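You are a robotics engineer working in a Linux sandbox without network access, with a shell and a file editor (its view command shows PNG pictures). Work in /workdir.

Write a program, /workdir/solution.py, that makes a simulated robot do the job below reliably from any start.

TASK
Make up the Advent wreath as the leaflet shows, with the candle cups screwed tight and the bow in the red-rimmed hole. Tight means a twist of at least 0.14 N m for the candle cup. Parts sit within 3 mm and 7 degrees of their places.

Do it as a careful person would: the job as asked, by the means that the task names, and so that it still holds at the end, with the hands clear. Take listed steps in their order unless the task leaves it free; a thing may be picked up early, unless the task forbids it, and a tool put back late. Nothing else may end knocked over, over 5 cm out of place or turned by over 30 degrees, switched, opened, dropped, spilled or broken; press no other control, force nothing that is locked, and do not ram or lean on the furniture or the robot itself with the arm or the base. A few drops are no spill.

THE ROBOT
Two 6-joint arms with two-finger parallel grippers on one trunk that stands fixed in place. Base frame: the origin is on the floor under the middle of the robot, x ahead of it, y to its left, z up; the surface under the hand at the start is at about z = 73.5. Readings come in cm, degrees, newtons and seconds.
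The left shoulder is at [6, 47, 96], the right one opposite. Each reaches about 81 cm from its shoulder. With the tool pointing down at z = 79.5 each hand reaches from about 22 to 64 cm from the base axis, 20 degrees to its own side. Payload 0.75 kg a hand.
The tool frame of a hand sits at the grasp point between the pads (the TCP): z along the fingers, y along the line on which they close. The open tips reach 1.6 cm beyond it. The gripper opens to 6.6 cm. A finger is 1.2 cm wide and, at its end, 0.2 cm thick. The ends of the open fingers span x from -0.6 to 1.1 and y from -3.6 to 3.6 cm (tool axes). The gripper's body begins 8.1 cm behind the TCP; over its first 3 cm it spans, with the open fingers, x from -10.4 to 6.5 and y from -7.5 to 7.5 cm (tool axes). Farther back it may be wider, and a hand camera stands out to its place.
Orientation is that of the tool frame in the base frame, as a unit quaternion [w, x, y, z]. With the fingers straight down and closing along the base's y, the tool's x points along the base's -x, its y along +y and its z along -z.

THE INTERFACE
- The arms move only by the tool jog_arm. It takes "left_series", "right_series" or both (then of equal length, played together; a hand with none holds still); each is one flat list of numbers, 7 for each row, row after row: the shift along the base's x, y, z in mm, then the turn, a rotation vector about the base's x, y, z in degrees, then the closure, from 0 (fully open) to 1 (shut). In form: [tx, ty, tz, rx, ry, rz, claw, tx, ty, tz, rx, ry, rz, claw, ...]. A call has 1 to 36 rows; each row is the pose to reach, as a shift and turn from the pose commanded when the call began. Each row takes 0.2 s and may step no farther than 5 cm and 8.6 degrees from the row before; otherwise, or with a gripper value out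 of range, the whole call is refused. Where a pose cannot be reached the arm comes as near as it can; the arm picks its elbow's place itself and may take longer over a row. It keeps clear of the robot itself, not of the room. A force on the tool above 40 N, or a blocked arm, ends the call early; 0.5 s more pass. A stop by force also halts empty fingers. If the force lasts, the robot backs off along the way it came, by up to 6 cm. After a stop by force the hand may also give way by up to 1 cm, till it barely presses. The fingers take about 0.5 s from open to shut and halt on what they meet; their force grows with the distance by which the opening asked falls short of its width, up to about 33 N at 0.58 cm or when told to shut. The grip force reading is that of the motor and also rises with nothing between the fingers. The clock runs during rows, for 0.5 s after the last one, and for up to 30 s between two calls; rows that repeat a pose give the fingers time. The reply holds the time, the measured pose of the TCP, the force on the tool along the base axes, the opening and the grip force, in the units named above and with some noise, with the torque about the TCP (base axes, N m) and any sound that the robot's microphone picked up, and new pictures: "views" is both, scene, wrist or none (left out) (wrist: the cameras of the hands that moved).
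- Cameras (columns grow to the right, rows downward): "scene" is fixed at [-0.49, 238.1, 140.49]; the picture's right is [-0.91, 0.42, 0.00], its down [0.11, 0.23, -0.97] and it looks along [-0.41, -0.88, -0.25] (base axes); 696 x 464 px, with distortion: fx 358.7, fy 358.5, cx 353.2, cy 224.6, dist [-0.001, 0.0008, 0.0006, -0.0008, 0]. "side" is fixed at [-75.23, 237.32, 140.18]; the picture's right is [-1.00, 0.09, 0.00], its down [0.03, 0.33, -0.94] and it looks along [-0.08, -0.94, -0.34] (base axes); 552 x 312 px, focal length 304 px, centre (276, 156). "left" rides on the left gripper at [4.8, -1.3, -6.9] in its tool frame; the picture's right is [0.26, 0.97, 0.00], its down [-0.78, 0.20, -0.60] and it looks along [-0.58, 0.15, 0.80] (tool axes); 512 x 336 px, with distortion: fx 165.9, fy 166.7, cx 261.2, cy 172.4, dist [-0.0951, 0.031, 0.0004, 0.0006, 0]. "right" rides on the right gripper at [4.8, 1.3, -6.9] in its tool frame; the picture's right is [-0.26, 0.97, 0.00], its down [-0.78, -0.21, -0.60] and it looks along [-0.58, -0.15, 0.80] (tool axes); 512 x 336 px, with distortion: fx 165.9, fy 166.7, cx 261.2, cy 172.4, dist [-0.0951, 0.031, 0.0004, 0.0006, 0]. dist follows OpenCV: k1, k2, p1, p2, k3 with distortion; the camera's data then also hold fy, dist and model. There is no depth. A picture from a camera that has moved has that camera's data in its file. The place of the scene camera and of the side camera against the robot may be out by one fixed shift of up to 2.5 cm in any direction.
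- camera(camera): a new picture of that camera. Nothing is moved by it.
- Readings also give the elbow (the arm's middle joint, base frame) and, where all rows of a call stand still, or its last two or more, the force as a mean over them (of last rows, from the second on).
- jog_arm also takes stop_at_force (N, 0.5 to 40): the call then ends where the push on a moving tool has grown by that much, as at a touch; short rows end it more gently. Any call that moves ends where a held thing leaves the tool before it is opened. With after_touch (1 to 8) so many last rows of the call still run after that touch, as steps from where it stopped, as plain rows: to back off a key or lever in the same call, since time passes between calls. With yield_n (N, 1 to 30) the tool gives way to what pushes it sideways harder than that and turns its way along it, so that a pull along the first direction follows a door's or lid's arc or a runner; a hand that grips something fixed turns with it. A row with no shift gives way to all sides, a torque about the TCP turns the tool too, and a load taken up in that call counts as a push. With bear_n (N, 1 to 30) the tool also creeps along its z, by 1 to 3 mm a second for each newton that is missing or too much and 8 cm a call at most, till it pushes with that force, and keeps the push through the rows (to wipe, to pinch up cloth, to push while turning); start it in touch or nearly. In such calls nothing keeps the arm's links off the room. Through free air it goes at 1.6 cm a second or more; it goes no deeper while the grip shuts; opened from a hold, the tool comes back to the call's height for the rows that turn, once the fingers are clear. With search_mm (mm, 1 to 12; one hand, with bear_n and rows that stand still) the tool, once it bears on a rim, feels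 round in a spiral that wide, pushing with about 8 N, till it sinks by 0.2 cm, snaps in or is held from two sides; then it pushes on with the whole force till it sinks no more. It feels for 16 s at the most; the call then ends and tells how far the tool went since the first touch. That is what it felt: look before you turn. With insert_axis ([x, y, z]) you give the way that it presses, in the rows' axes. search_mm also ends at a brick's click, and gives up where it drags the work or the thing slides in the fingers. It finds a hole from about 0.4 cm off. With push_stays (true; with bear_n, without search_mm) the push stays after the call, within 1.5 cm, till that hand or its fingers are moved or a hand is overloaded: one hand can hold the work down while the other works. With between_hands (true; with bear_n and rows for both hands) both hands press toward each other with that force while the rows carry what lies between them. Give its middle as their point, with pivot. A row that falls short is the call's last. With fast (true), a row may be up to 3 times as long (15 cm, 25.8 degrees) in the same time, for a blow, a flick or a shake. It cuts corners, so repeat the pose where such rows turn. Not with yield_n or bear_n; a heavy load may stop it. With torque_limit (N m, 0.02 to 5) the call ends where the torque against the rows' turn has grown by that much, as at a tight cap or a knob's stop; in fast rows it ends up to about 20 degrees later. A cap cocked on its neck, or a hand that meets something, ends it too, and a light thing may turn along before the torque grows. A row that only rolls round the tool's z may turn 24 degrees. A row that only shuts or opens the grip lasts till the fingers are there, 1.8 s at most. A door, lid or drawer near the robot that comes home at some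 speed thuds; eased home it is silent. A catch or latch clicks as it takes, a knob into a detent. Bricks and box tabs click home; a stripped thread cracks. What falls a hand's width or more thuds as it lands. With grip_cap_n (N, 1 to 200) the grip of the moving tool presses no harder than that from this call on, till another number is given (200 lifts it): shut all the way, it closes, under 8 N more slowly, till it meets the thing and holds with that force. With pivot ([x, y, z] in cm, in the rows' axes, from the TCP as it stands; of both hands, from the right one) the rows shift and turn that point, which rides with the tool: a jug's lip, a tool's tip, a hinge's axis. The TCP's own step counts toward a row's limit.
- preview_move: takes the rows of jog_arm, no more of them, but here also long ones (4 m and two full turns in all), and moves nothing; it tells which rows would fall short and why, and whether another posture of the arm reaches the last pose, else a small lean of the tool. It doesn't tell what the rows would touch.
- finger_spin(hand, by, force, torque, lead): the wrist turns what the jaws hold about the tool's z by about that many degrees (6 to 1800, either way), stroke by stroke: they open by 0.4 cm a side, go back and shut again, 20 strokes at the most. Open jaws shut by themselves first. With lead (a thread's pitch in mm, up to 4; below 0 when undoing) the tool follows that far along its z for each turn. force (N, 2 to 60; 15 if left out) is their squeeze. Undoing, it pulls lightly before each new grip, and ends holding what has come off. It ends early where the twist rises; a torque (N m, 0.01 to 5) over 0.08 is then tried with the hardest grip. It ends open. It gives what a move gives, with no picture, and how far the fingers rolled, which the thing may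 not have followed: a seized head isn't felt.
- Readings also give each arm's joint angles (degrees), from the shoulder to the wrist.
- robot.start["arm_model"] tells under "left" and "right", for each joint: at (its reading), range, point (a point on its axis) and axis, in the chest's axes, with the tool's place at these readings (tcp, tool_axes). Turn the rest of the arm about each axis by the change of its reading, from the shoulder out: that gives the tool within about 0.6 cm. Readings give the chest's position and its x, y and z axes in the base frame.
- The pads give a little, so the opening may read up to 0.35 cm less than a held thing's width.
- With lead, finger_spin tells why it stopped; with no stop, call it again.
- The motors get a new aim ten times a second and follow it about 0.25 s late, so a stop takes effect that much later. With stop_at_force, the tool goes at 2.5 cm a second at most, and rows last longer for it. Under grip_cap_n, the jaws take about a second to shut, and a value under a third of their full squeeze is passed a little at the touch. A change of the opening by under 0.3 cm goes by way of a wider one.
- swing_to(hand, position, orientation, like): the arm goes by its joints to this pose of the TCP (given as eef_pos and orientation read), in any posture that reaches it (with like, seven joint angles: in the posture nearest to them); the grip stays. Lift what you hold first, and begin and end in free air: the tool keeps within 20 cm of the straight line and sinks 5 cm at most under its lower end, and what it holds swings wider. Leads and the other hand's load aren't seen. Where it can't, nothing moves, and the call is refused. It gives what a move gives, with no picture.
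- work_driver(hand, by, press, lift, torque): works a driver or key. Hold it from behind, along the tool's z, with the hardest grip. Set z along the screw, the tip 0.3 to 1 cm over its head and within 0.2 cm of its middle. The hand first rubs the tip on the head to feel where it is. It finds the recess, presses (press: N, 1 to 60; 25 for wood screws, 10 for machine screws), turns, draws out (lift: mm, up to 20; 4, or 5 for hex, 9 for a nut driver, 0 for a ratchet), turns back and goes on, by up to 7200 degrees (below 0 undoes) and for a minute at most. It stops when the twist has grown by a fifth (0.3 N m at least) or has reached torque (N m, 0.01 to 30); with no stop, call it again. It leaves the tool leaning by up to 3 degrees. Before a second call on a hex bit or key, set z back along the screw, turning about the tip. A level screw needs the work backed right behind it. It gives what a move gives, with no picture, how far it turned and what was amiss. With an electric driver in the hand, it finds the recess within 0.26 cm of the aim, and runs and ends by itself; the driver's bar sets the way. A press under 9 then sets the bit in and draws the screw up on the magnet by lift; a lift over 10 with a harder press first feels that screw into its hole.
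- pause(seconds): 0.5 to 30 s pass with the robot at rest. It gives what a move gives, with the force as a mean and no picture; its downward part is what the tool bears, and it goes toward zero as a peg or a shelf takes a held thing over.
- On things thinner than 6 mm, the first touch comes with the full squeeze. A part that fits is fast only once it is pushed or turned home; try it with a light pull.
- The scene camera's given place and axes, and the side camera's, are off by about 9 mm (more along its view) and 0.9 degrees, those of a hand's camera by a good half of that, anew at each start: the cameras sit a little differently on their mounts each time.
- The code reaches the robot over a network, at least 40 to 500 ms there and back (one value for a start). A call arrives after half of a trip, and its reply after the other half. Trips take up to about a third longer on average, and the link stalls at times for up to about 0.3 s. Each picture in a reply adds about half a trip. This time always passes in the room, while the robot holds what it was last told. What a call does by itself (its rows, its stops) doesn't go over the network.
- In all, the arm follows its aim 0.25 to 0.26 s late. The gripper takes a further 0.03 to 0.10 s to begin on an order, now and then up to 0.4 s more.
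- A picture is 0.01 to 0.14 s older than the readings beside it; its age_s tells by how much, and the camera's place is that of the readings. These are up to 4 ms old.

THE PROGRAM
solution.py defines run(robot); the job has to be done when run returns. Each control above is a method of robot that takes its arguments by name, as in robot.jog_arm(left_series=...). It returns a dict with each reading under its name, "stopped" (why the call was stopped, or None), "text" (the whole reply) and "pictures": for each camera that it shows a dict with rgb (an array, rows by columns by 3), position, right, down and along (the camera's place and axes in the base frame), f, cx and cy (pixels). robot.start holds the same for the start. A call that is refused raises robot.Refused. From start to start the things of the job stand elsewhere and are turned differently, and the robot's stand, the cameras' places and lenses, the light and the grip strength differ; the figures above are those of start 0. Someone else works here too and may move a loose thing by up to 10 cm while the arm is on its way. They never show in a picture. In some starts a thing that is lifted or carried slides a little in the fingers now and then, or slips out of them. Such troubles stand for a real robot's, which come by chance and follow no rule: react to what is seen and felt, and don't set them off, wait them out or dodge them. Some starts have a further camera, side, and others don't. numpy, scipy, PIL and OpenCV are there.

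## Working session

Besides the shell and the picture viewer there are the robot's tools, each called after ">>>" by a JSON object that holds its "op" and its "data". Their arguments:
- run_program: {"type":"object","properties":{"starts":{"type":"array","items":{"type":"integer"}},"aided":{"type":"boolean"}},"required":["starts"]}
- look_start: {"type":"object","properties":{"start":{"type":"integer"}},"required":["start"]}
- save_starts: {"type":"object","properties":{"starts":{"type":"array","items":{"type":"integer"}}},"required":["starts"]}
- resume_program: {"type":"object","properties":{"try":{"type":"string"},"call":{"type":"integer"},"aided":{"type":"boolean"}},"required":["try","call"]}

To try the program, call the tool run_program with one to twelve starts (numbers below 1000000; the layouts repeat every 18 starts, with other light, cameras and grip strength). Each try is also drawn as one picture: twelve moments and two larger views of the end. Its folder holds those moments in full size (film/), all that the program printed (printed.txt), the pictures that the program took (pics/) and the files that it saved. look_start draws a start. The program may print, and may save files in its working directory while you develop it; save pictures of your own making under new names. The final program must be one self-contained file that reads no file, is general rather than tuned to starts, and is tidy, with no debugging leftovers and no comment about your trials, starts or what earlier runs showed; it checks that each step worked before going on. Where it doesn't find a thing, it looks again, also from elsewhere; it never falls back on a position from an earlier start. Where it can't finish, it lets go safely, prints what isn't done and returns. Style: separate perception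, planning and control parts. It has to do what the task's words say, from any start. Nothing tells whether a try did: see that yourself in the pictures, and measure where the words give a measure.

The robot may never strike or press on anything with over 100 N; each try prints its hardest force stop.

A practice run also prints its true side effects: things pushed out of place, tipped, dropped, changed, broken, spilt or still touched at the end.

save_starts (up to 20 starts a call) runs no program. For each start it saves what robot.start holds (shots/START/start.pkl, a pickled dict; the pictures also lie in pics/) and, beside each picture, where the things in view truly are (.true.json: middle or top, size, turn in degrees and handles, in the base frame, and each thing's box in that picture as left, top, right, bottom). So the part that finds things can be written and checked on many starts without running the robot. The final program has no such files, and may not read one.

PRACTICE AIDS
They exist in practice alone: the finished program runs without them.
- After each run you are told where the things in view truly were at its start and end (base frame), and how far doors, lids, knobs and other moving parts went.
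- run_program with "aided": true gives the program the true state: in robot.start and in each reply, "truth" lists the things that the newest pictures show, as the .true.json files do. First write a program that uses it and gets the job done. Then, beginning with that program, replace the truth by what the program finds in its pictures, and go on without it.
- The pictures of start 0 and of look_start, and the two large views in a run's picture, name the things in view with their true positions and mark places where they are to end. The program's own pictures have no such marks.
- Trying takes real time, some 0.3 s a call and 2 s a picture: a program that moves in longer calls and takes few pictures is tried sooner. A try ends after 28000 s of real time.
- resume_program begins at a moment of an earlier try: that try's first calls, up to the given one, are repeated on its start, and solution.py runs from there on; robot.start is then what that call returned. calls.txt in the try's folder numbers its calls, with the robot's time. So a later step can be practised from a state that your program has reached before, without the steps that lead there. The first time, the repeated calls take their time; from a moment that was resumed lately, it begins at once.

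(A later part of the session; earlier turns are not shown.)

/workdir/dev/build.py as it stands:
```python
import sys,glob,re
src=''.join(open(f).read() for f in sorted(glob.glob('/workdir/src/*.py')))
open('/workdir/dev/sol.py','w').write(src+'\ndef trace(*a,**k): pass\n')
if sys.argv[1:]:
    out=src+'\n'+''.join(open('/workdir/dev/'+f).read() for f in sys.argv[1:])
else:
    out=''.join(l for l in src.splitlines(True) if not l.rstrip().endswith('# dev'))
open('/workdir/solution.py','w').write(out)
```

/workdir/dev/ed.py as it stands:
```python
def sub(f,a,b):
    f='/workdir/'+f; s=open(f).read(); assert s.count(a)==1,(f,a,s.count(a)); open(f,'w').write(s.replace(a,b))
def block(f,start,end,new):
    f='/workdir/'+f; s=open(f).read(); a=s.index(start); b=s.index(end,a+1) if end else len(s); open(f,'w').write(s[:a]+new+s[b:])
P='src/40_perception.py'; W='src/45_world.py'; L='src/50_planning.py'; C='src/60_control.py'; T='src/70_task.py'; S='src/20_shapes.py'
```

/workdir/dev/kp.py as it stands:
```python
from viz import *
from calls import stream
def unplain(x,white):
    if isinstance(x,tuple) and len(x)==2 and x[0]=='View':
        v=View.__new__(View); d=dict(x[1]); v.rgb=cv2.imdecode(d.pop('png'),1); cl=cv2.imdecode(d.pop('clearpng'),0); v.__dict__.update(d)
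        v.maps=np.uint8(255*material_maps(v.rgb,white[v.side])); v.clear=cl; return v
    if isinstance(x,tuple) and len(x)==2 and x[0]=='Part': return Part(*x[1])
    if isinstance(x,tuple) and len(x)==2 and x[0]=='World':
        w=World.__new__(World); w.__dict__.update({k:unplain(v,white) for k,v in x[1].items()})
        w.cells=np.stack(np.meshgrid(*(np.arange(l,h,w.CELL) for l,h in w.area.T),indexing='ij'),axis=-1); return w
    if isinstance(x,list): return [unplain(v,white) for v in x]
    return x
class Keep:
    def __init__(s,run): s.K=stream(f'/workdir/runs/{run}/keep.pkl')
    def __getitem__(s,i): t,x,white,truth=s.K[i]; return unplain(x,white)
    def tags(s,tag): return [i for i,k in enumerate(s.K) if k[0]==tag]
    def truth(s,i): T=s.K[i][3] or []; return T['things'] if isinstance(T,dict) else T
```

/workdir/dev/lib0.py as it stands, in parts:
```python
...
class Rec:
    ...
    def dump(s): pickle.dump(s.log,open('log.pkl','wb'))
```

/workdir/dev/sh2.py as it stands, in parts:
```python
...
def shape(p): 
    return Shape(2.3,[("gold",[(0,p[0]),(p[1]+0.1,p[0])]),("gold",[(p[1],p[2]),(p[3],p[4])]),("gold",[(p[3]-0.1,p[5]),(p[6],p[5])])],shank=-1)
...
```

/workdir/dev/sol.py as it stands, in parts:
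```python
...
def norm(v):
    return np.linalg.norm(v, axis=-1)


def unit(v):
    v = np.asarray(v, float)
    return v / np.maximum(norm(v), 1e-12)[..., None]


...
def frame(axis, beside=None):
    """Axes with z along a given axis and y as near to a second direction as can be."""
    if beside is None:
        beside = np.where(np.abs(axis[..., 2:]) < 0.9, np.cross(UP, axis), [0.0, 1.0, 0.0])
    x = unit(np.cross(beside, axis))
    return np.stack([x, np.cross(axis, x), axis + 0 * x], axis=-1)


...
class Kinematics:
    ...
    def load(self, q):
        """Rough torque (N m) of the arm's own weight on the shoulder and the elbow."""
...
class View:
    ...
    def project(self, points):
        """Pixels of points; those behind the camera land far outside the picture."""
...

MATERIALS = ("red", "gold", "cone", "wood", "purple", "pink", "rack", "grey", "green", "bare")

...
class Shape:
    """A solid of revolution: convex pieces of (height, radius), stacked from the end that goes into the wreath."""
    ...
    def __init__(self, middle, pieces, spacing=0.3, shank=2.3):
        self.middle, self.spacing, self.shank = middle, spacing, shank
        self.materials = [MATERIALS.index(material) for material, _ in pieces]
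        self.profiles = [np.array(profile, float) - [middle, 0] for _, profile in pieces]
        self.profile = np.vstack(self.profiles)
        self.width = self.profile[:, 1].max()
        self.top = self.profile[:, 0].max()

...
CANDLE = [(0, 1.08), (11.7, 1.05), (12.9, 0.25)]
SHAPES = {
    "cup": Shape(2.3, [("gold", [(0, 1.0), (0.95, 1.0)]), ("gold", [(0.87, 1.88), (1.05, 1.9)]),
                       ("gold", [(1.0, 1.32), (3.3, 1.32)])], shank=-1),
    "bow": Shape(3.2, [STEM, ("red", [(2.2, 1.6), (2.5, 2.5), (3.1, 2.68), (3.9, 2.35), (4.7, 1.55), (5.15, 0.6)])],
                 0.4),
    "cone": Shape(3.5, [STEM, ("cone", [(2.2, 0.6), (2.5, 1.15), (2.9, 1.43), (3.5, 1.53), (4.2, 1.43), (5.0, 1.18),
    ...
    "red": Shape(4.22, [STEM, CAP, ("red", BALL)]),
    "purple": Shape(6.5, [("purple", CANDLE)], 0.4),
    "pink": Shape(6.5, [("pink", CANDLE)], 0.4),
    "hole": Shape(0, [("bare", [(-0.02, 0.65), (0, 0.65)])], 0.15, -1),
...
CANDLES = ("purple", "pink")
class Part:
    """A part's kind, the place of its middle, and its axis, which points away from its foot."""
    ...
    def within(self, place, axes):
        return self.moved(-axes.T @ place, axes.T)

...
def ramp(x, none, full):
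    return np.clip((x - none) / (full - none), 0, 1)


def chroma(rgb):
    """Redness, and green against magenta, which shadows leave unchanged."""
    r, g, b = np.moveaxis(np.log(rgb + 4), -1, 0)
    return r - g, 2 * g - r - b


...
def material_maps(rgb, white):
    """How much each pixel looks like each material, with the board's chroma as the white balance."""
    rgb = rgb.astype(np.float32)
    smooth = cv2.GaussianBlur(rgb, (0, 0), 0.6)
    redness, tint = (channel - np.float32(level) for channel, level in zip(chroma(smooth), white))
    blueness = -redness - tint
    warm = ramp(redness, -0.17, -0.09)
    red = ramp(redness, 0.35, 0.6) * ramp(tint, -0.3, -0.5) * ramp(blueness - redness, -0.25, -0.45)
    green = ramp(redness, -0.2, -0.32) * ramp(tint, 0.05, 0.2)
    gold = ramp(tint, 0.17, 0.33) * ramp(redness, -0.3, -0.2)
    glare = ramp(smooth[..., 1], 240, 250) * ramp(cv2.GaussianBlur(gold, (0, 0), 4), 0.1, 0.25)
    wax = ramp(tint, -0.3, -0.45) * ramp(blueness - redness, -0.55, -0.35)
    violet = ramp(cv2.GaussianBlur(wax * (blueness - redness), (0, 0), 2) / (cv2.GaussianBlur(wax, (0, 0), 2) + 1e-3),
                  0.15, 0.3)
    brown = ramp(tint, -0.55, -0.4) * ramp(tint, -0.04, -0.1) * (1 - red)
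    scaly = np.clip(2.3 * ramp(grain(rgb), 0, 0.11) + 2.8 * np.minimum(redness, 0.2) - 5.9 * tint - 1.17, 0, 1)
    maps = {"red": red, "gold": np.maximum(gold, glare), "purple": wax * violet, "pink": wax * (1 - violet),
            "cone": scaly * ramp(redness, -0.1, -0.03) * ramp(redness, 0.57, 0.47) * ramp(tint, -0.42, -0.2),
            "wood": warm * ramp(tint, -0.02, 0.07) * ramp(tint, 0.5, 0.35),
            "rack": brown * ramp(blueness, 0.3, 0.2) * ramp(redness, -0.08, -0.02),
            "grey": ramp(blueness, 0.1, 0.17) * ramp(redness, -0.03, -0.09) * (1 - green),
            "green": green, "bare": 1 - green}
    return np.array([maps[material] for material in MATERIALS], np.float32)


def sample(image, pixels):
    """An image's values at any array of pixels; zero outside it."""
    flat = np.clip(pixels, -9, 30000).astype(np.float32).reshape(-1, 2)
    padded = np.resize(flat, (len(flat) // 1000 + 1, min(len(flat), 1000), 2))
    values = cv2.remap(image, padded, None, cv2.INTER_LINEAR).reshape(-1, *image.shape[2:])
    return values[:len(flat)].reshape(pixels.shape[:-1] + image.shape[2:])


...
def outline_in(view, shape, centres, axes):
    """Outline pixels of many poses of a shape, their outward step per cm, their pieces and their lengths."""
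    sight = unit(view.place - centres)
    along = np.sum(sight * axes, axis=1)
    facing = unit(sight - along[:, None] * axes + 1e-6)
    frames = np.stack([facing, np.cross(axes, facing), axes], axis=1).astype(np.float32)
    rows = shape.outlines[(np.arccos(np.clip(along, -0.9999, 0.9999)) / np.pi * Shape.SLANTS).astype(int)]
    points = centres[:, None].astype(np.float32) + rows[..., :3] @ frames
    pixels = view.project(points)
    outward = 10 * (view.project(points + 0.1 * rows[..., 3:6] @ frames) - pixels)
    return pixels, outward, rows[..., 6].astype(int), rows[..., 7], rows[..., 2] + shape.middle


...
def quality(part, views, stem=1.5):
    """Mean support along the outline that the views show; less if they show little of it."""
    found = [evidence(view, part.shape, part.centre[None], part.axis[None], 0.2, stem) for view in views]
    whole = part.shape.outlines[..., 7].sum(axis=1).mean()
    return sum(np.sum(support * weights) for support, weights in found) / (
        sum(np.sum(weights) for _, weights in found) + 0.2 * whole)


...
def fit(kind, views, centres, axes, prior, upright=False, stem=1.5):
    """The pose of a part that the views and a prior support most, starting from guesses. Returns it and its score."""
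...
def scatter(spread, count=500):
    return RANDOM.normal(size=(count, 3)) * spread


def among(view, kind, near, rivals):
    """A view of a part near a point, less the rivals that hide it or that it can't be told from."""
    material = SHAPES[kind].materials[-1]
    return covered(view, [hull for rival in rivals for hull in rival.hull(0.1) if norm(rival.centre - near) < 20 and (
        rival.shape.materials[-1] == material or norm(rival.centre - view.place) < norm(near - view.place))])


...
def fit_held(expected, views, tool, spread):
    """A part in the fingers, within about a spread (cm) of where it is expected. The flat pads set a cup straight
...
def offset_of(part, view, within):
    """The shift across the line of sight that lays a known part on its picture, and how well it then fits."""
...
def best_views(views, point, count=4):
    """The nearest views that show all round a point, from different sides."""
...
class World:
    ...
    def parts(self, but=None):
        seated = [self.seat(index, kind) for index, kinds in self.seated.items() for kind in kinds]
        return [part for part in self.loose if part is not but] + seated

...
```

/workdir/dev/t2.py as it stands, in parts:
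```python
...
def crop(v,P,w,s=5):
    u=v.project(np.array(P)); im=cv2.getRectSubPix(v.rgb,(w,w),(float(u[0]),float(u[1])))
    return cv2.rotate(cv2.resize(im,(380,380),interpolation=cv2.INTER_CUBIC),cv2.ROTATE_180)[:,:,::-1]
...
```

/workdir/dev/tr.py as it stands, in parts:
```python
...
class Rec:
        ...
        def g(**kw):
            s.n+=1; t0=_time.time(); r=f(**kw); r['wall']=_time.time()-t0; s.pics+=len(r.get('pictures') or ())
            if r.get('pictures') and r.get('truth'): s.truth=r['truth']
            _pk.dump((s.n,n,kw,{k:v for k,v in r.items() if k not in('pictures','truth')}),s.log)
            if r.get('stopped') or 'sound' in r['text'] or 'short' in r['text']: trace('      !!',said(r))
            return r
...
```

View /workdir/view/s.png

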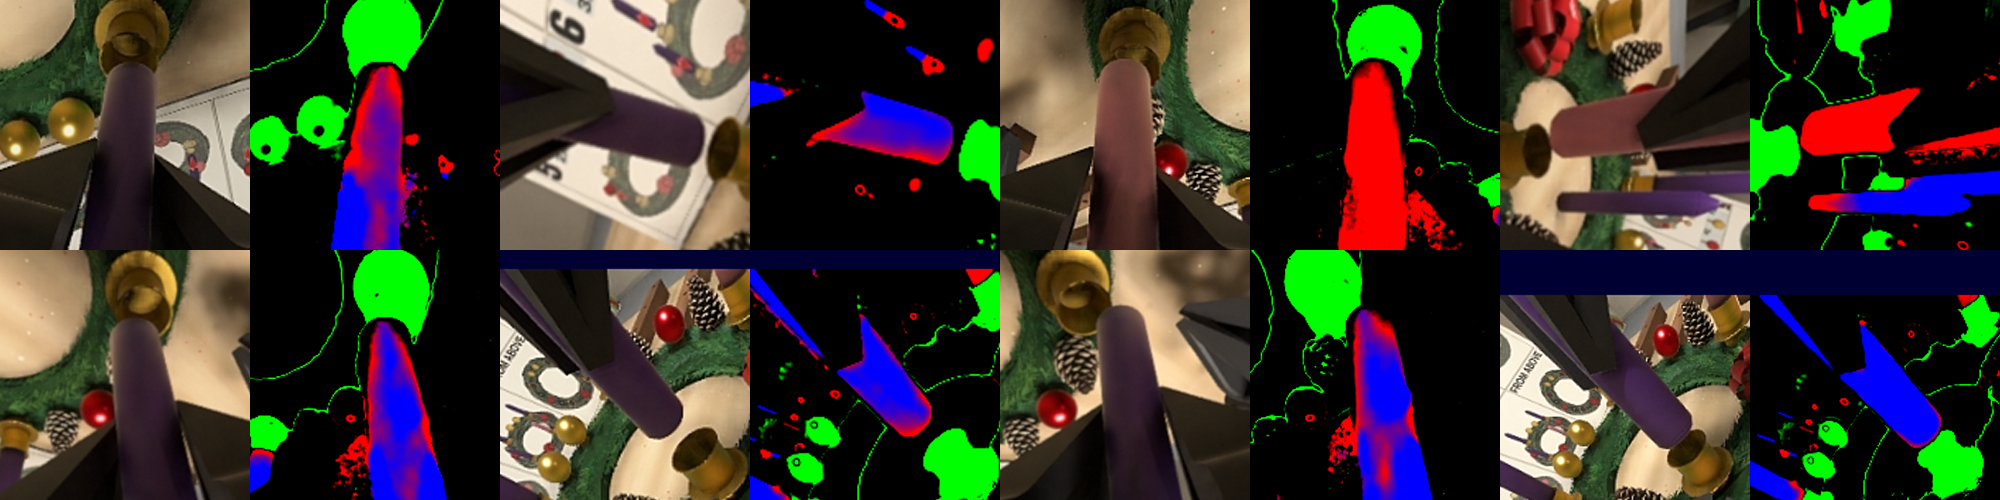

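```bash
cd /workdir/dev; export OMP_NUM_THREADS=1; cat sb3.py; cat hf.py | head -50; ls -la ../runs/02[245]_*/keep.pkl | awk '{print $5/1e6,$9}'; cat > wx.py <<'E'
from sb3 import *
import glob
for d in sorted(glob.glob('/workdir/runs/02[45]_*/keep.pkl')):
    run=d.split('/')[-2]; K=Keep(run); V,w=K[K.tags('survey')[0]]; white=K.K[0][2]; out=[]
    for p in w.loose:
        if p.kind in CANDLES:
            vals=[]
            for v in best_views(V,p.centre,6):
                u=among(v,p.kind,p.centre,w.parts(p)); px=v.project(p.centre+np.linspace(-3,5,17)[:,None]*p.axis); ok=sample(u.clear,px)>0
                rgb=sample(v.rgb,px).astype(np.float32); r,t=np.array(chroma(rgb))-white[v.side][:,None]
                vals+=list(np.c_[t,-2*r-t][ok])
            m=np.median(vals,0); out.append('%s t%.2f v%.2f q%.2f'%(p.kind[:2],*m,p.quality))
    print(run,' | '.join(sorted(out))); del K
E
python3 wx.py
```

```text
from sb import *
import re,ast
def full_truth(run):
    K=Keep(run); T=truth_of(int(run.split('start')[1]))
    for i in range(len(K.K)):
        for t in K.truth(i):
            if t['name'] in KIND and sum(s['name']==t['name'] for s in T)<KIT[KIND[t['name']]] and not any(s['name']==t['name'] and norm(np.subtract(s['centre'],t['centre']))<0.5 for s in T): T.append(t)
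    return K,T
R24=['024_start%d'%k for k in (1,3,5,6,7,9,10,12,13,14,16,17)]
if __name__=='__main__':
  for run in R24:
    K,T=full_truth(run); V,W=K[K.tags('survey')[0]]; out,extra,e,s=score(W,T)
    print(run,len(V),'n %d/%d'%(len(W.loose),len(T)),'err %.2f'%e,out,extra,np.round(W.leaflet,1)-[0,W.centre[1],W.centre[1]])
    for i in K.tags('inspect'):
        t,x,wh,tr=K.K[i]; f=Part(*x[1][1]); tt=[t for t in K.truth(i)+T if KIND.get(t['name'])==f.kind]; t=min(tt,key=lambda t:norm(tcentre(f)-s-t['centre'])); d=norm(tcentre(f)-s-t['centre'])
        if d>0.9 or abs(f.tilt-t['tilt'])>12 or f.quality<0.5: print('      insp #%d'%i,f.kind,t['centre'],'t%d got %d d %.1f q %.2f'%(t['tilt'],f.tilt,d,f.quality))
from kp import *
import glob,re,sys,pickle,sol
def nums(l,k=1): return np.array(re.findall(r'\[([^\]]*)\]',l)[k].split(),float)
D=[]
for f in sorted(glob.glob('../runs/025_*')):
    run=f.split('/')[-1]; K=Keep(run); kind=''; cur=None
    for l in open(f+'/dev.log'):
        if 'STEP' in l: kind=l.split()[3]; cur=None
        if kind!='cup': continue
        if '  at ' in l: at=nums(l)
        if '  site ' in l: si=int(l.split('#')[1])
        if '  held ' in l:
            V,fd=K[int(l.split('#')[1])]; ex=K[si][2]
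            if cur is None: cur=dict(run=run,at=at,plan=ex.within(*V[0].tool),M=[],felt=None); D.append(cur)
            for v in V: v.maps[[0,2,3,4,5,6,7,8,9]]=0
            if len(cur['M'])<3 or True: cur['M']=cur['M'][:1]+[(V,fd,int(l.split('#')[1]))] if cur['M'] else [(V,fd,int(l.split('#')[1]))]
        if '  felt ' in l: cur['felt']=nums(l)
        if '  span ' in l and cur: cur['in']=True
for d in D:
    for V,_,_ in d['M']:
        for v in V: v.maps=v.maps[:2].copy()
pickle.dump(D,open('/tmp/w/hf.pkl','wb')); print(len(D))
32.9019 ../runs/022_start1/keep.pkl
13.5662 ../runs/022_start2/keep.pkl
13.9865 ../runs/022_start3/keep.pkl
13.5756 ../runs/022_start4/keep.pkl
28.5268 ../runs/022_start5/keep.pkl
36.4546 ../runs/022_start6/keep.pkl
28.8415 ../runs/022_start8/keep.pkl
38.965 ../runs/022_start9/keep.pkl
31.3039 ../runs/024_start10/keep.pkl
30.6574 ../runs/024_start12/keep.pkl
32.0132 ../runs/024_start13/keep.pkl
31.031 ../runs/024_start14/keep.pkl
30.8454 ../runs/024_start16/keep.pkl
32.1252 ../runs/024_start17/keep.pkl
31.7921 ../runs/024_start3/keep.pkl
40.6191 ../runs/024_start5/keep.pkl
31.8509 ../runs/024_start6/keep.pkl
33.7553 ../runs/024_start7/keep.pkl
40.0876 ../runs/024_start9/keep.pkl
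80.9462 ../runs/025_start18/keep.pkl
91.8423 ../runs/025_start19/keep.pkl
77.916 ../runs/025_start20/keep.pkl
100.622 ../runs/025_start21/keep.pkl
99.008 ../runs/025_start22/keep.pkl
82.2761 ../runs/025_start23/keep.pkl
99.4161 ../runs/025_start24/keep.pkl
80.4564 ../runs/025_start25/keep.pkl
78.8996 ../runs/025_start26/keep.pkl
120.516 ../runs/025_start27/keep.pkl
105.578 ../runs/025_start28/keep.pkl
105.17 ../runs/025_start30/keep.pkl
024_start10 pi t-0.71 v-0.12 q0.69 | pu t-1.11 v0.42 q0.67 | pu t-1.25 v0.56 q0.76 | pu t-1.29 v0.52 q0.74
024_start12 pi t-0.69 v-0.09 q0.71 | pu t-1.10 v0.46 q0.81 | pu t-1.24 v0.50 q0.82 | pu t-1.28 v0.55 q0.84
024_start13 pi t-0.67 v-0.08 q0.70 | pu t-1.04 v0.47 q0.68 | pu t-1.10 v0.48 q0.69 | pu t-1.23 v0.52 q0.78
024_start14 pi t-0.68 v-0.10 q0.78 | pu t-1.09 v0.43 q0.63 | pu t-1.14 v0.49 q0.70 | pu t-1.22 v0.54 q0.82
024_start16 pi t-0.70 v-0.11 q0.72 | pu t-1.16 v0.45 q0.56 | pu t-1.17 v0.43 q0.63 | pu t-1.24 v0.49 q0.70
024_start17 pi t-0.70 v-0.08 q0.72 | pu t-1.04 v0.44 q0.67 | pu t-1.11 v0.42 q0.57 | pu t-1.21 v0.51 q0.74
024_start3 pi t-0.69 v-0.12 q0.78 | pu t-1.01 v0.43 q0.73 | pu t-1.15 v0.47 q0.79 | pu t-1.16 v0.46 q0.69
024_start5 pi t-0.68 v-0.10 q0.72 | pu t-1.03 v0.44 q0.76 | pu t-1.13 v0.46 q0.82 | pu t-1.14 v0.46 q0.80
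024_start6 pi t-0.68 v-0.08 q0.84 | pu t-1.09 v0.48 q0.81 | pu t-1.13 v0.47 q0.74 | pu t-1.16 v0.50 q0.85
024_start7 pi t-0.70 v-0.07 q0.79 | pu t-1.15 v0.45 q0.75 | pu t-1.15 v0.50 q0.85 | pu t-1.17 v0.47 q0.81
024_start9 pi t-0.70 v-0.09 q0.81 | pu t-1.09 v0.42 q0.73 | pu t-1.17 v0.45 q0.78 | pu t-1.23 v0.47 q0.86
025_start18 pi t-0.69 v-0.06 q0.63 | pu t-1.21 v0.47 q0.57 | pu t-1.23 v0.54 q0.60 | pu t-1.26 v0.52 q0.89
025_start19 pi t-0.70 v-0.14 q0.69 | pu t-1.08 v0.36 q0.58 | pu t-1.19 v0.46 q0.53 | pu t-1.23 v0.53 q0.83
025_start20 pi t-0.69 v-0.08 q0.54 | pu t-1.19 v0.50 q0.58 | pu t-1.24 v0.50 q0.54 | pu t-1.29 v0.56 q0.73
025_start21 pi t-0.69 v-0.04 q0.81 | pu t-1.10 v0.45 q0.56 | pu t-1.18 v0.48 q0.78 | pu t-1.24 v0.51 q0.71
025_start22 pi t-0.69 v-0.11 q0.80 | pu t-1.16 v0.47 q0.76 | pu t-1.19 v0.48 q0.65 | pu t-1.19 v0.49 q0.78
025_start23 pi t-0.68 v-0.12 q0.67 | pu t-1.05 v0.39 q0.45 | pu t-1.12 v0.46 q0.63 | pu t-1.15 v0.48 q0.70
025_start24 pi t-0.70 v-0.06 q0.80 | pu t-1.08 v0.44 q0.71 | pu t-1.10 v0.40 q0.70 | pu t-1.16 v0.48 q0.82
025_start25 pi t-0.67 v-0.12 q0.68 | pu t-1.06 v0.41 q0.77 | pu t-1.12 v0.49 q0.73 | pu t-1.18 v0.54 q0.73
025_start26 pi t-0.67 v-0.14 q0.77 | pu t-1.09 v0.51 q0.63 | pu t-1.10 v0.43 q0.74 | pu t-1.22 v0.49 q0.63
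025_start27 pi t-0.69 v-0.08 q0.69 | pu t-1.16 v0.49 q0.72 | pu t-1.17 v0.49 q0.81 | pu t-1.26 v0.55 q0.72
025_start28 pi t-0.70 v-0.10 q0.79 | pu t-1.10 v0.40 q0.70 | pu t-1.14 v0.46 q0.67 | pu t-1.23 v0.51 q0.79
025_start30 pi t-0.70 v-0.08 q0.77 | pu t-1.13 v0.49 q0.72 | pu t-1.19 v0.51 q0.81 | pu t-1.24 v0.51 q0.68
```

```bash
cd /workdir/dev; export OMP_NUM_THREADS=1; cat > hc.py <<'E'
from kp import *
import glob,re,sys,pickle
D=[]
for f in sorted(glob.glob('../runs/025_*')):
    run=f.split('/')[-1]; K=Keep(run); kind=''
    for l in open(f+'/dev.log'):
        if 'STEP' in l: kind=l.split()[3]; n=0
        if kind not in CANDLES: continue
        if '  site ' in l: si=int(l.split('#')[1])
        if '  held ' in l:
            i=int(l.split('#')[1]); n+=1
            if n>3 and n%3: continue
            V,fd=K[i]; ex=K[si][2]
            for v in V: del v.maps
            D.append(dict(run=run,i=i,n=n,V=V,fd=fd,ex=ex,white=K.K[0][2]))
    del K
pickle.dump(D,open('/tmp/w/hc.pkl','wb')); print(len(D))
E
mkdir -p /tmp/w; python3 hc.py
cat > ed1.py <<'E'
from ed import *
sub(S,'''MATERIALS = ("red", "gold", "cone", "wood", "purple", "pink", "rack", "grey", "green", "bare")''','''MATERIALS = ("red", "gold", "cone", "wood", "wax", "purple", "pink", "rack", "grey", "green", "bare")''')
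sub(S,'''Shape(6.5, [("purple", CANDLE)], 0.4)''','''Shape(6.5, [("wax", CANDLE)], 0.4)''')
sub(S,'''Shape(6.5, [("pink", CANDLE)], 0.4)''','''Shape(6.5, [("wax", CANDLE)], 0.4)''')
sub(P,'''    maps = {"red": red, "gold": np.maximum(gold, glare), "purple": wax * violet, "pink": wax * (1 - violet),
''','''    sheen = ramp(tint, -0.15, -0.3) * ramp(cv2.GaussianBlur(wax, (0, 0), 3), 0.1, 0.25)
    maps = {"red": red, "gold": np.maximum(gold, glare), "wax": np.maximum(wax, sheen),
            "purple": wax * violet, "pink": wax * (1 - violet),
''')
E
python3 ed1.py; python3 build.py tr.py
cat > hc2.py <<'E'
from kp import *
import sol,pickle,sys
D=pickle.load(open('/tmp/w/hc.pkl','rb')); R=[]; mode=sys.argv[1]
for d in D:
    V=[copy.copy(v) for v in d['V']]
    for v in V:
        v.maps=np.uint8(255*material_maps(v.rgb,d['white'][v.side]))
        if mode=='sum': v.maps[4]=np.minimum(v.maps[5].astype(int)+v.maps[6],255)
    f=fit_held(d['ex'],V,V[0].tool,0.8 if d['n']==1 else 0.4); g=f.within(*V[0].tool); o=d['fd'].within(*V[0].tool)
    s=-g.centre@g.axis; R.append([f.quality,d['fd'].quality,10*(g.centre+s*g.axis)[1],np.degrees(g.axis[1]),10*(o.centre+s*o.axis)[1],np.degrees(o.axis[1]),*(10*(g.foot-o.foot)),quality(f,V[:1]),quality(f,V[1:])]); d['new']=f
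R=np.array(R); np.set_printoptions(precision=2,suppress=True,linewidth=200)
print('q qold y ay yold ayold dfoot qown qfar'); print(R.mean(0)); print(R.std(0)); print(np.percentile(R,[0,5,50,95,100],axis=0))
bad=np.argsort(R[:,0])[:6].tolist()+np.argsort(-np.abs(R[:,3]))[:6].tolist(); ims=[]
for k in bad:
    d=D[k]; f=d['new']
    for v in d['V']:
        im=crop(v,f.foot+2.5*f.axis,4.5,250,[f]); cv2.putText(im,'%s #%s t%.0f q%.2f y%.1f'%(d['run'][9:],d['i'],f.tilt,f.quality,R[k,3]),(2,12),0,0.45,(0,255,255),1); ims.append(im)
cv2.imwrite('/workdir/view/s.png',np.vstack([np.hstack(ims[i:i+6]) for i in range(0,len(ims),6)]))
E
python3 hc2.py sum & python3 hc2.py fr > /tmp/w/o2; wait; cat /tmp/w/o2
```

```text
80
q qold y ay yold ayold dfoot qown qfar
[ 0.64  0.49 -0.06 -0.7   0.02 -0.21 -0.25  0.39  0.19  0.44  0.68]
[0.13 0.14 1.25 4.2  1.46 4.96 1.75 2.21 1.63 0.25 0.12]
[[  0.31   0.19  -1.98  -8.39  -1.98 -10.15  -7.25 -11.01  -4.24  -0.02   0.36]
 [  0.46   0.27  -1.76  -6.43  -1.81  -6.72  -3.07  -0.85  -1.95   0.04   0.47]
 [  0.63   0.49  -0.34  -1.26  -0.17  -0.87  -0.06   0.1    0.05   0.51   0.7 ]
 [  0.82   0.74   3.05   4.73   3.41  11.5    0.79   3.08   2.5    0.78   0.81]
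 [  0.85   0.82   3.78  18.03   5.84  17.96   8.     9.19   8.99   0.81   0.9 ]]
q qold y ay yold ayold dfoot qown qfar
[ 0.77  0.49 -0.04 -0.3  -0.05 -0.21 -0.63  0.03 -0.17  0.66  0.69]
[0.1  0.14 1.02 2.08 1.28 4.96 2.38 3.33 1.82 0.17 0.12]
[[  0.52   0.19  -2.37  -6.    -1.87 -10.15  -7.17 -10.61  -4.14   0.16   0.27]
 [  0.61   0.27  -1.64  -2.99  -1.75  -6.72  -6.38  -4.05  -3.58   0.29   0.49]
 [  0.77   0.49  -0.14  -0.42  -0.17  -0.87  -0.2   -0.17  -0.17   0.71   0.72]
 [  0.91   0.74   1.52   3.32   1.63  11.5    1.27   6.92   1.98   0.84   0.83]
 [  0.93   0.82   3.69   6.94   4.98  17.96  10.02  11.78   8.33   0.86   0.87]]
```

```bash
cd /workdir/dev; export OMP_NUM_THREADS=1; python3 hc2.py fr >/dev/null
```

```text
(no output)
```

View /workdir/view/s.png

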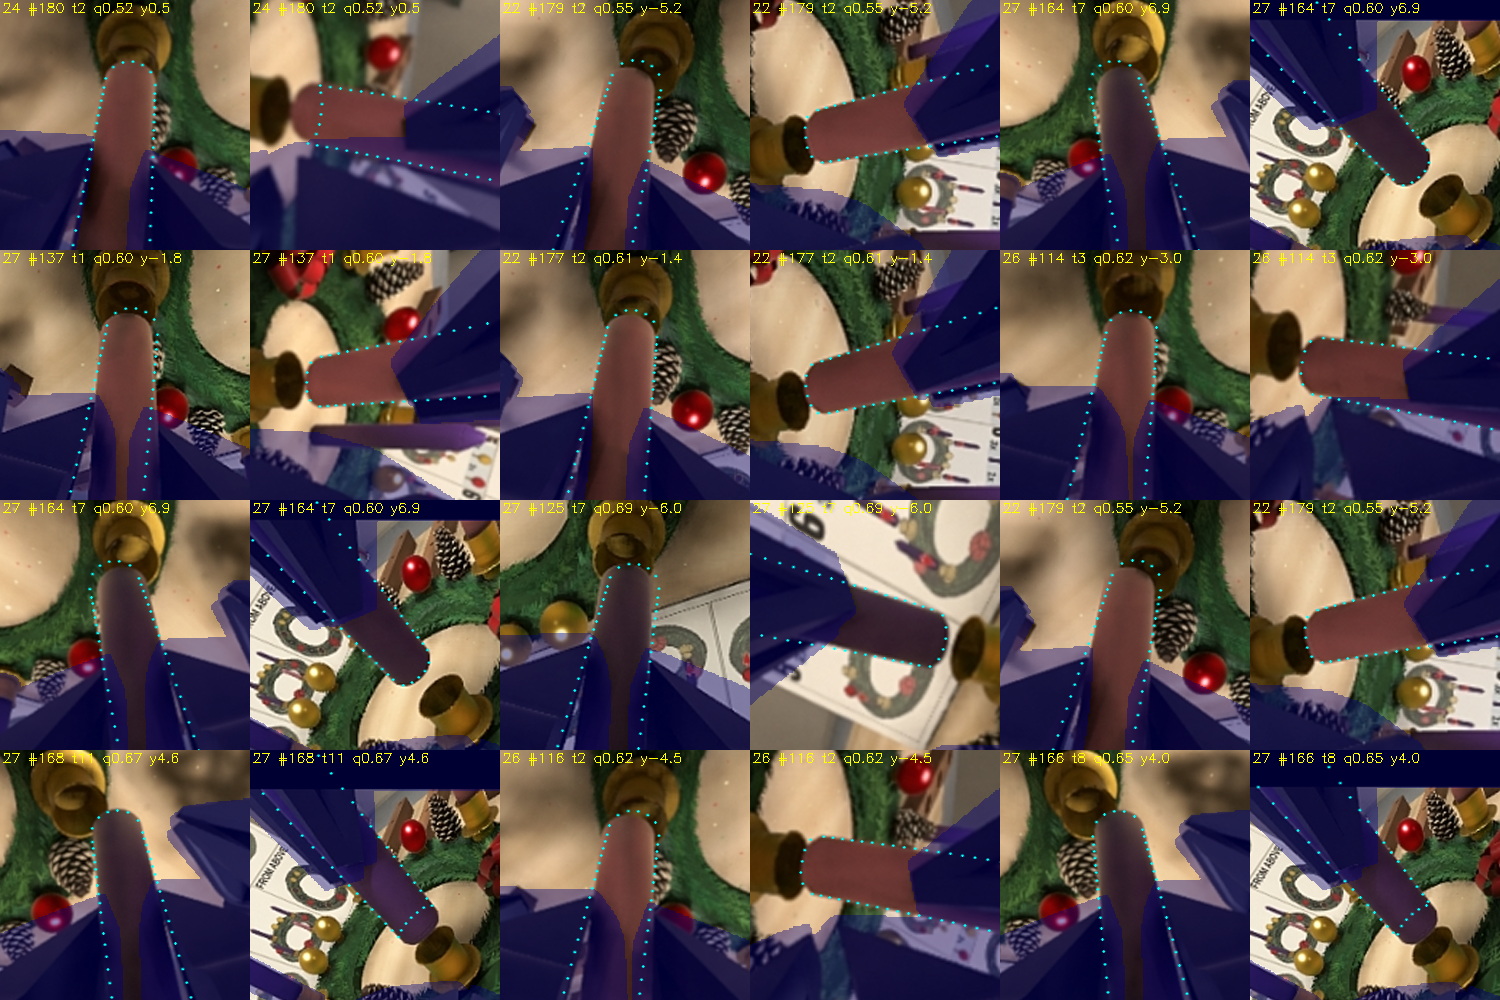

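```bash
cd /workdir/dev; export OMP_NUM_THREADS=1; cat > ed1.py <<'E'
from ed import *
sub(P,'''    sight = unit(view.place - centres)
    along = np.sum(sight * axes, axis=1)
''','''    sight = unit(view.place - centres - shape.bulk * axes)
    along = np.sum(sight * axes, axis=1)
''')
sub(S,'''        self.width = self.profile[:, 1].max()
''','''        self.bulk, self.width = self.profile[self.profile[:, 1].argmax()]
''')
E
python3 ed1.py; python3 build.py tr.py; python3 -c "
import sol
for k,s in sol.SHAPES.items(): print(k,s.bulk,s.width)"; python3 hc2.py fr
```

```text
cup -1.2499999999999998 1.9
bow -0.10000000000000009 2.68
cone 0.0 1.53
gold 0.0 1.6
red 0.0 1.6
purple -6.5 1.08
pink -6.5 1.08
hole -0.02 0.65
disc -0.02 0.9
q qold y ay yold ayold dfoot qown qfar
[ 0.8   0.49  0.11 -0.02 -0.05 -0.21 -0.81 -0.09 -0.32  0.65  0.74]
[0.08 0.14 0.82 1.72 1.29 4.96 2.37 3.43 1.67 0.14 0.08]
[[  0.58   0.19  -1.73  -4.66  -1.83 -10.15  -7.34 -10.45  -4.32   0.16   0.44]
 [  0.65   0.27  -1.22  -2.23  -1.75  -6.72  -5.76  -4.26  -2.36   0.37   0.57]
 [  0.81   0.49   0.02  -0.27  -0.16  -0.87  -0.36  -0.24  -0.58   0.69   0.76]
 [  0.91   0.74   1.33   3.31   1.62  11.5    1.     9.29   2.01   0.81   0.85]
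 [  0.93   0.82   2.5    4.5    5.01  17.96  10.36  11.7    7.08   0.83   0.88]]
```

View /workdir/view/s.png

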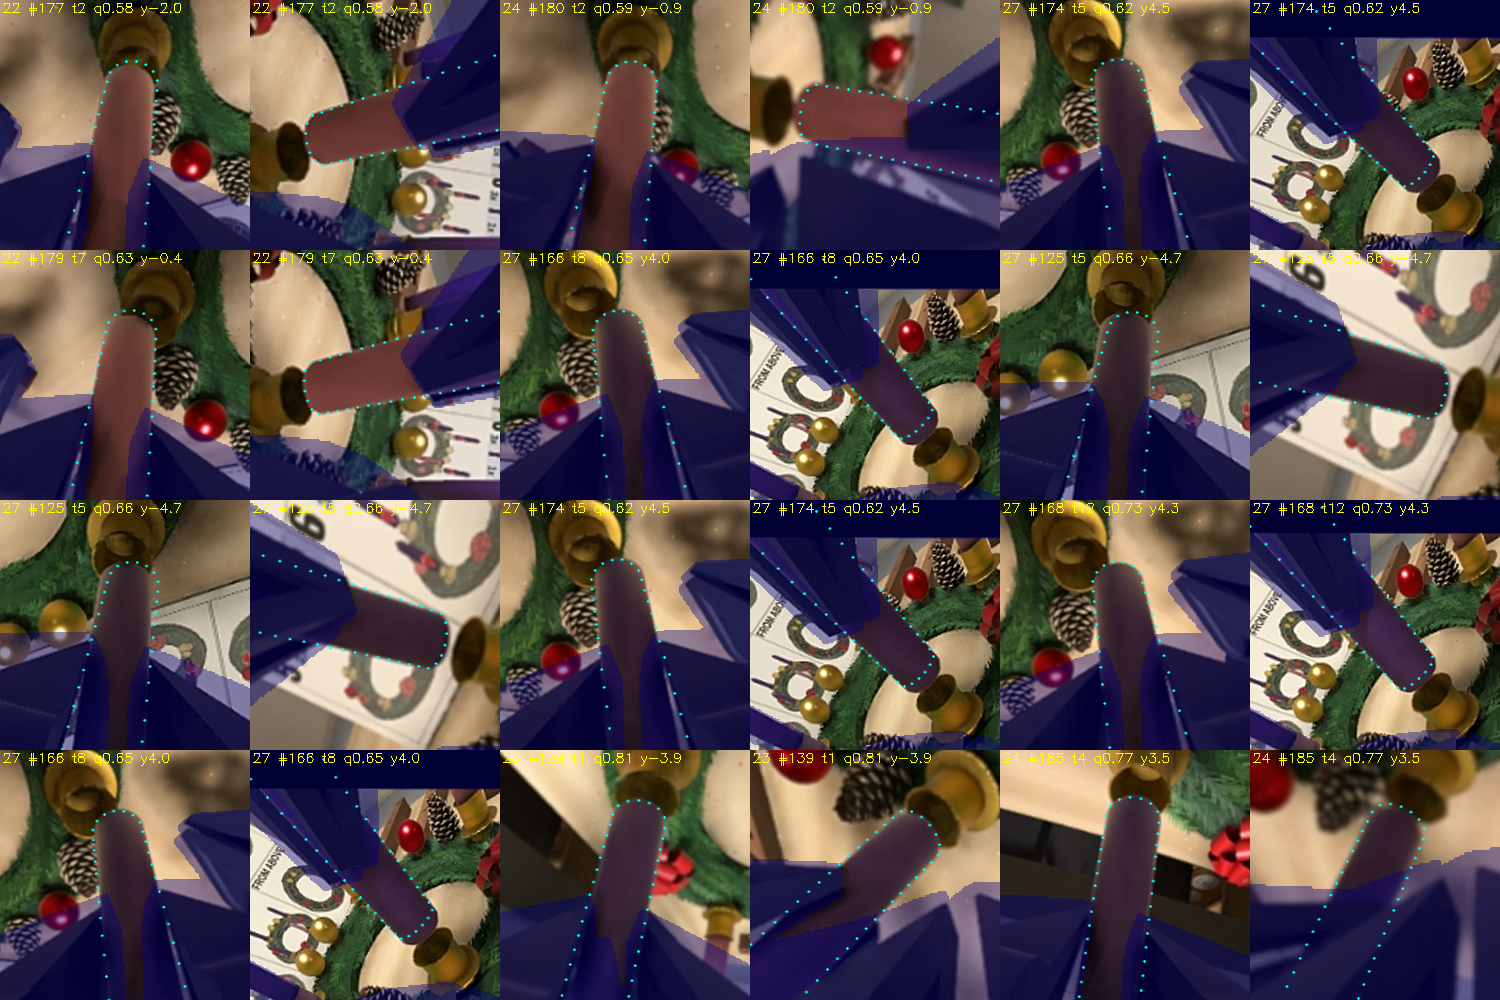

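```bash
cd /workdir/dev; export OMP_NUM_THREADS=1; cat > ed1.py <<'E'
from ed import *
block(P,'def fit_held(','def offset_of(','''def fit_held(expected, views, tool, spread):
    """A part in the fingers, within about a spread (cm) of where it is expected. The flat pads set a cup or a candle
    straight between them, and a cup seldom shifts along its axis or leans."""
    place, axes = tool
    own = frame(expected.axis, axes[:, 1])

    def prior(centres, pointers):
        grasp = centres + np.sum((place - centres) * pointers, axis=1)[:, None] * pointers
        aside, shift = (grasp - place) @ axes[:, 1], centres - expected.centre
        straight = (aside / 0.14) ** 2 + (pointers @ axes[:, 1] / 0.03) ** 2
        if expected.kind == "cup":
            return -(straight + (shift @ own[:, 0] / spread) ** 2
                     + np.log1p((shift @ own[:, 2] / 0.12) ** 2) / 2 + np.log1p((pointers @ own[:, 0] / 0.03) ** 2) / 2)
        return -((straight if expected.kind in CANDLES else (aside / 0.5) ** 2) + (norm(shift) / (2 * spread)) ** 2
                 + (norm(pointers - expected.axis) * 1.5 / spread) ** 2)

    guesses = expected.centre + scatter(spread / 2, 800), unit(expected.axis + scatter(spread / 3, 800))
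    return fit(expected.kind, views, *guesses, prior, stem=3.0)[0]


''')
E
python3 ed1.py; python3 build.py tr.py; cat > hc3.py <<'E'
from kp import *
import sol,pickle,sys
D=pickle.load(open('/tmp/w/hc.pkl','rb'))[::3]
for d in D:
    for v in d['V']: v.maps=np.uint8(255*material_maps(v.rgb,d['white'][v.side]))
for a in sys.argv[1:]:
    r0,h1,r1,r2=map(float,a.split(','))
    for k in CANDLES: sol.SHAPES[k]=Shape(6.5,[("wax",[(0,r0),(h1,r1),(11.7,r2),(12.9,0.25)])],0.4); sol.SHAPES[k].bulk=-6.5
    R=[]
    for d in D:
        V=d['V']; e=d['ex']; f=fit_held(Part(e.kind,e.centre,e.axis),V,V[0].tool,0.8); g=f.within(*V[0].tool); s=-g.centre@g.axis
        R.append([f.quality,quality(f,V[:1]),quality(f,V[1:]),10*(g.centre+s*g.axis)[1],np.degrees(g.axis[1])])
    print(a,np.round(np.mean(R,0),3),np.round(np.std(R,0),2),flush=True)
E
python3 hc3.py 1.08,1,1.08,1.05 1.0,1,1.0,1.0 1.04,1,1.04,1.04 0.9,0.3,1.05,1.05 0.8,0.3,1.05,1.05 > /tmp/w/o1 & python3 hc3.py 0.9,1,1.05,1.05 0.9,2,1.05,1.05 0.97,2,1.05,1.05 1.0,4,1.1,1.1 0.9,0.5,1.1,1.1 > /tmp/w/o2; wait; cat /tmp/w/o1 /tmp/w/o2; grep -h -A12 '"purple candle"' ../shots/0/pics/*scene*.true.json | head -30 | tr -d ' \n'
```

```text
1.08,1,1.08,1.05 [ 0.78  0.62  0.73  0.03 -0.13] [0.09 0.17 0.08 0.47 0.88]
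1.0,1,1.0,1.0 [ 0.79  0.63  0.74 -0.05  0.01] [0.07 0.11 0.09 0.44 0.81]
1.04,1,1.04,1.04 [ 0.79  0.63  0.73 -0.06 -0.16] [0.08 0.14 0.09 0.39 0.75]
0.9,0.3,1.05,1.05 [ 0.81  0.64  0.77 -0.05 -0.19] [0.07 0.12 0.07 0.38 0.8 ]
0.8,0.3,1.05,1.05 [0.81 0.63 0.77 0.12 0.02] [0.07 0.13 0.06 0.33 0.77]
0.9,1,1.05,1.05 [0.81 0.64 0.76 0.09 0.11] [0.06 0.1  0.07 0.39 0.83]
0.9,2,1.05,1.05 [0.79 0.64 0.73 0.1  0.24] [0.07 0.09 0.07 0.33 0.96]
0.97,2,1.05,1.05 [0.81 0.65 0.75 0.07 0.14] [0.06 0.11 0.07 0.45 1.02]
1.0,4,1.1,1.1 [0.79 0.63 0.74 0.11 0.1 ] [0.07 0.13 0.08 0.36 0.84]
0.9,0.5,1.1,1.1 [ 0.78  0.58  0.76  0.08 -0.14] [0.08 0.16 0.05 0.48 0.83]
{"time_s":0.0,"things":[{"name":"pinkcandle","centre":[53.6,21.2,81.2],"size":[2.2,2.2,13.0],"yaw":-90.0,"tilt":0,"foot_top_z":[74.7,87.7],"box":[71,244,81,267]},{"name":"purplecandle","centre":[53.6,32.4,81.2],"size":[2.2,2.2,13.0],"yaw":-90.0,"tilt":0,"foot_top_z":[74.7,87.7],"box":[65,252,75,275]},{"name":"purplecandle","centre":[53.6,26.8,81.2],"size":[2.2,2.2,13.0],"yaw":-90.0,"tilt":0,"foot_top_z":[74.7,87.7],"box":[69,249,78,271]},{"name":"purplecandle","centre":[53.6,15.6,81.2],"size":[2.2,2.2,13.0],"yaw":-90.0,"tilt":0,"foot_top_z":[74.7,87.7],"box":[75,242,83,263]},{"name":"pineconepick","centre":[29.9,-22.6,75.9],"size":[3.1,3.1,6.4],"yaw":-63.0,"tilt":94,"foot_top_z":[73.8,78.0],"box":[136,237,145,241]},{"name":"pineconepick","centre":[59.0,-34.2,75.9],"size":[3.1,3.1,6.4],"yaw":48.0,"tilt":94,"foot_top_z":[73.5,78.4],"box":[86,238,95,243]},{"name":"pineconepick","centre":[36.3,-57.5,75.0],"size":[3.1,3.1,6.4],"yaw":36.0,"tilt":94,"foot_top_z":[72.6,77.4]},{"name":"pineconepick","centre":[37.9,-21.2,75.9],"size":[3.1,3.1,6.4],"yaw":105.0,"tilt":94,"foot_top_z":[73.6,78.3]},{"name":"redbaublepick","centre":[63.8,-41.1,75.6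],"size":[3.2,3.2,5.8],"yaw":0.0,"tilt":70,"foot_top_z":[72.7,78.4],"box":[82,236,88,241]},{"name":"redbaublepick","centre":[47.2,-38.3,75.6],"size":[3.2,3.2,5.8],"yaw":-129.0,"tilt":70,"foot_top_z":[72.9,78.2]},{"name":"goldbaublepick","centre":[69.9,-34.8,75.6],"size":[3.2,3.2,5.8],"yaw":13.0,"tilt":70,"foot_top_z":[72.9,78.2]},{"name":"goldbaublepick","centre":[37.1,-54.9,75.3],"size":[3.2,3.2,5.8],"yaw":67.0,"tilt":101,"foot_top_z":[72.9,77.8],"box":[129,228,138,232]},{"name":"bowpick","centre":[29.2,-33.8,77.0],"size":[5.5,5.4,5.2],"yaw":162.0,"tilt":0,"foot_top_z":[74.4,79.6],"box":[138,230,148,237]},{"name":"candlecup","centre":[40.5,35.7,76.0],"size":[3.8,3.8,3.3],"yaw":-146.0,"tilt":0,"foot_top_z":[74.4,77.7],"box":[98,268,108,277]},{"name":"candlecup","centre":[37.5,23.2,76.0],"size":[3.8,3.8,3.3],"yaw":-84.0,"tilt":0,"foot_top_z":[74.4,77.7],"box":[110,260,118,268]},{"name":"candlecup","centre":[38.0,14.2,76.0],"size":[3.8,3.8,3.3],"yaw":171.0,"tilt":0,"foot_top_z":[74.4,77.7],"box":[113,255,120,263]}]}
```

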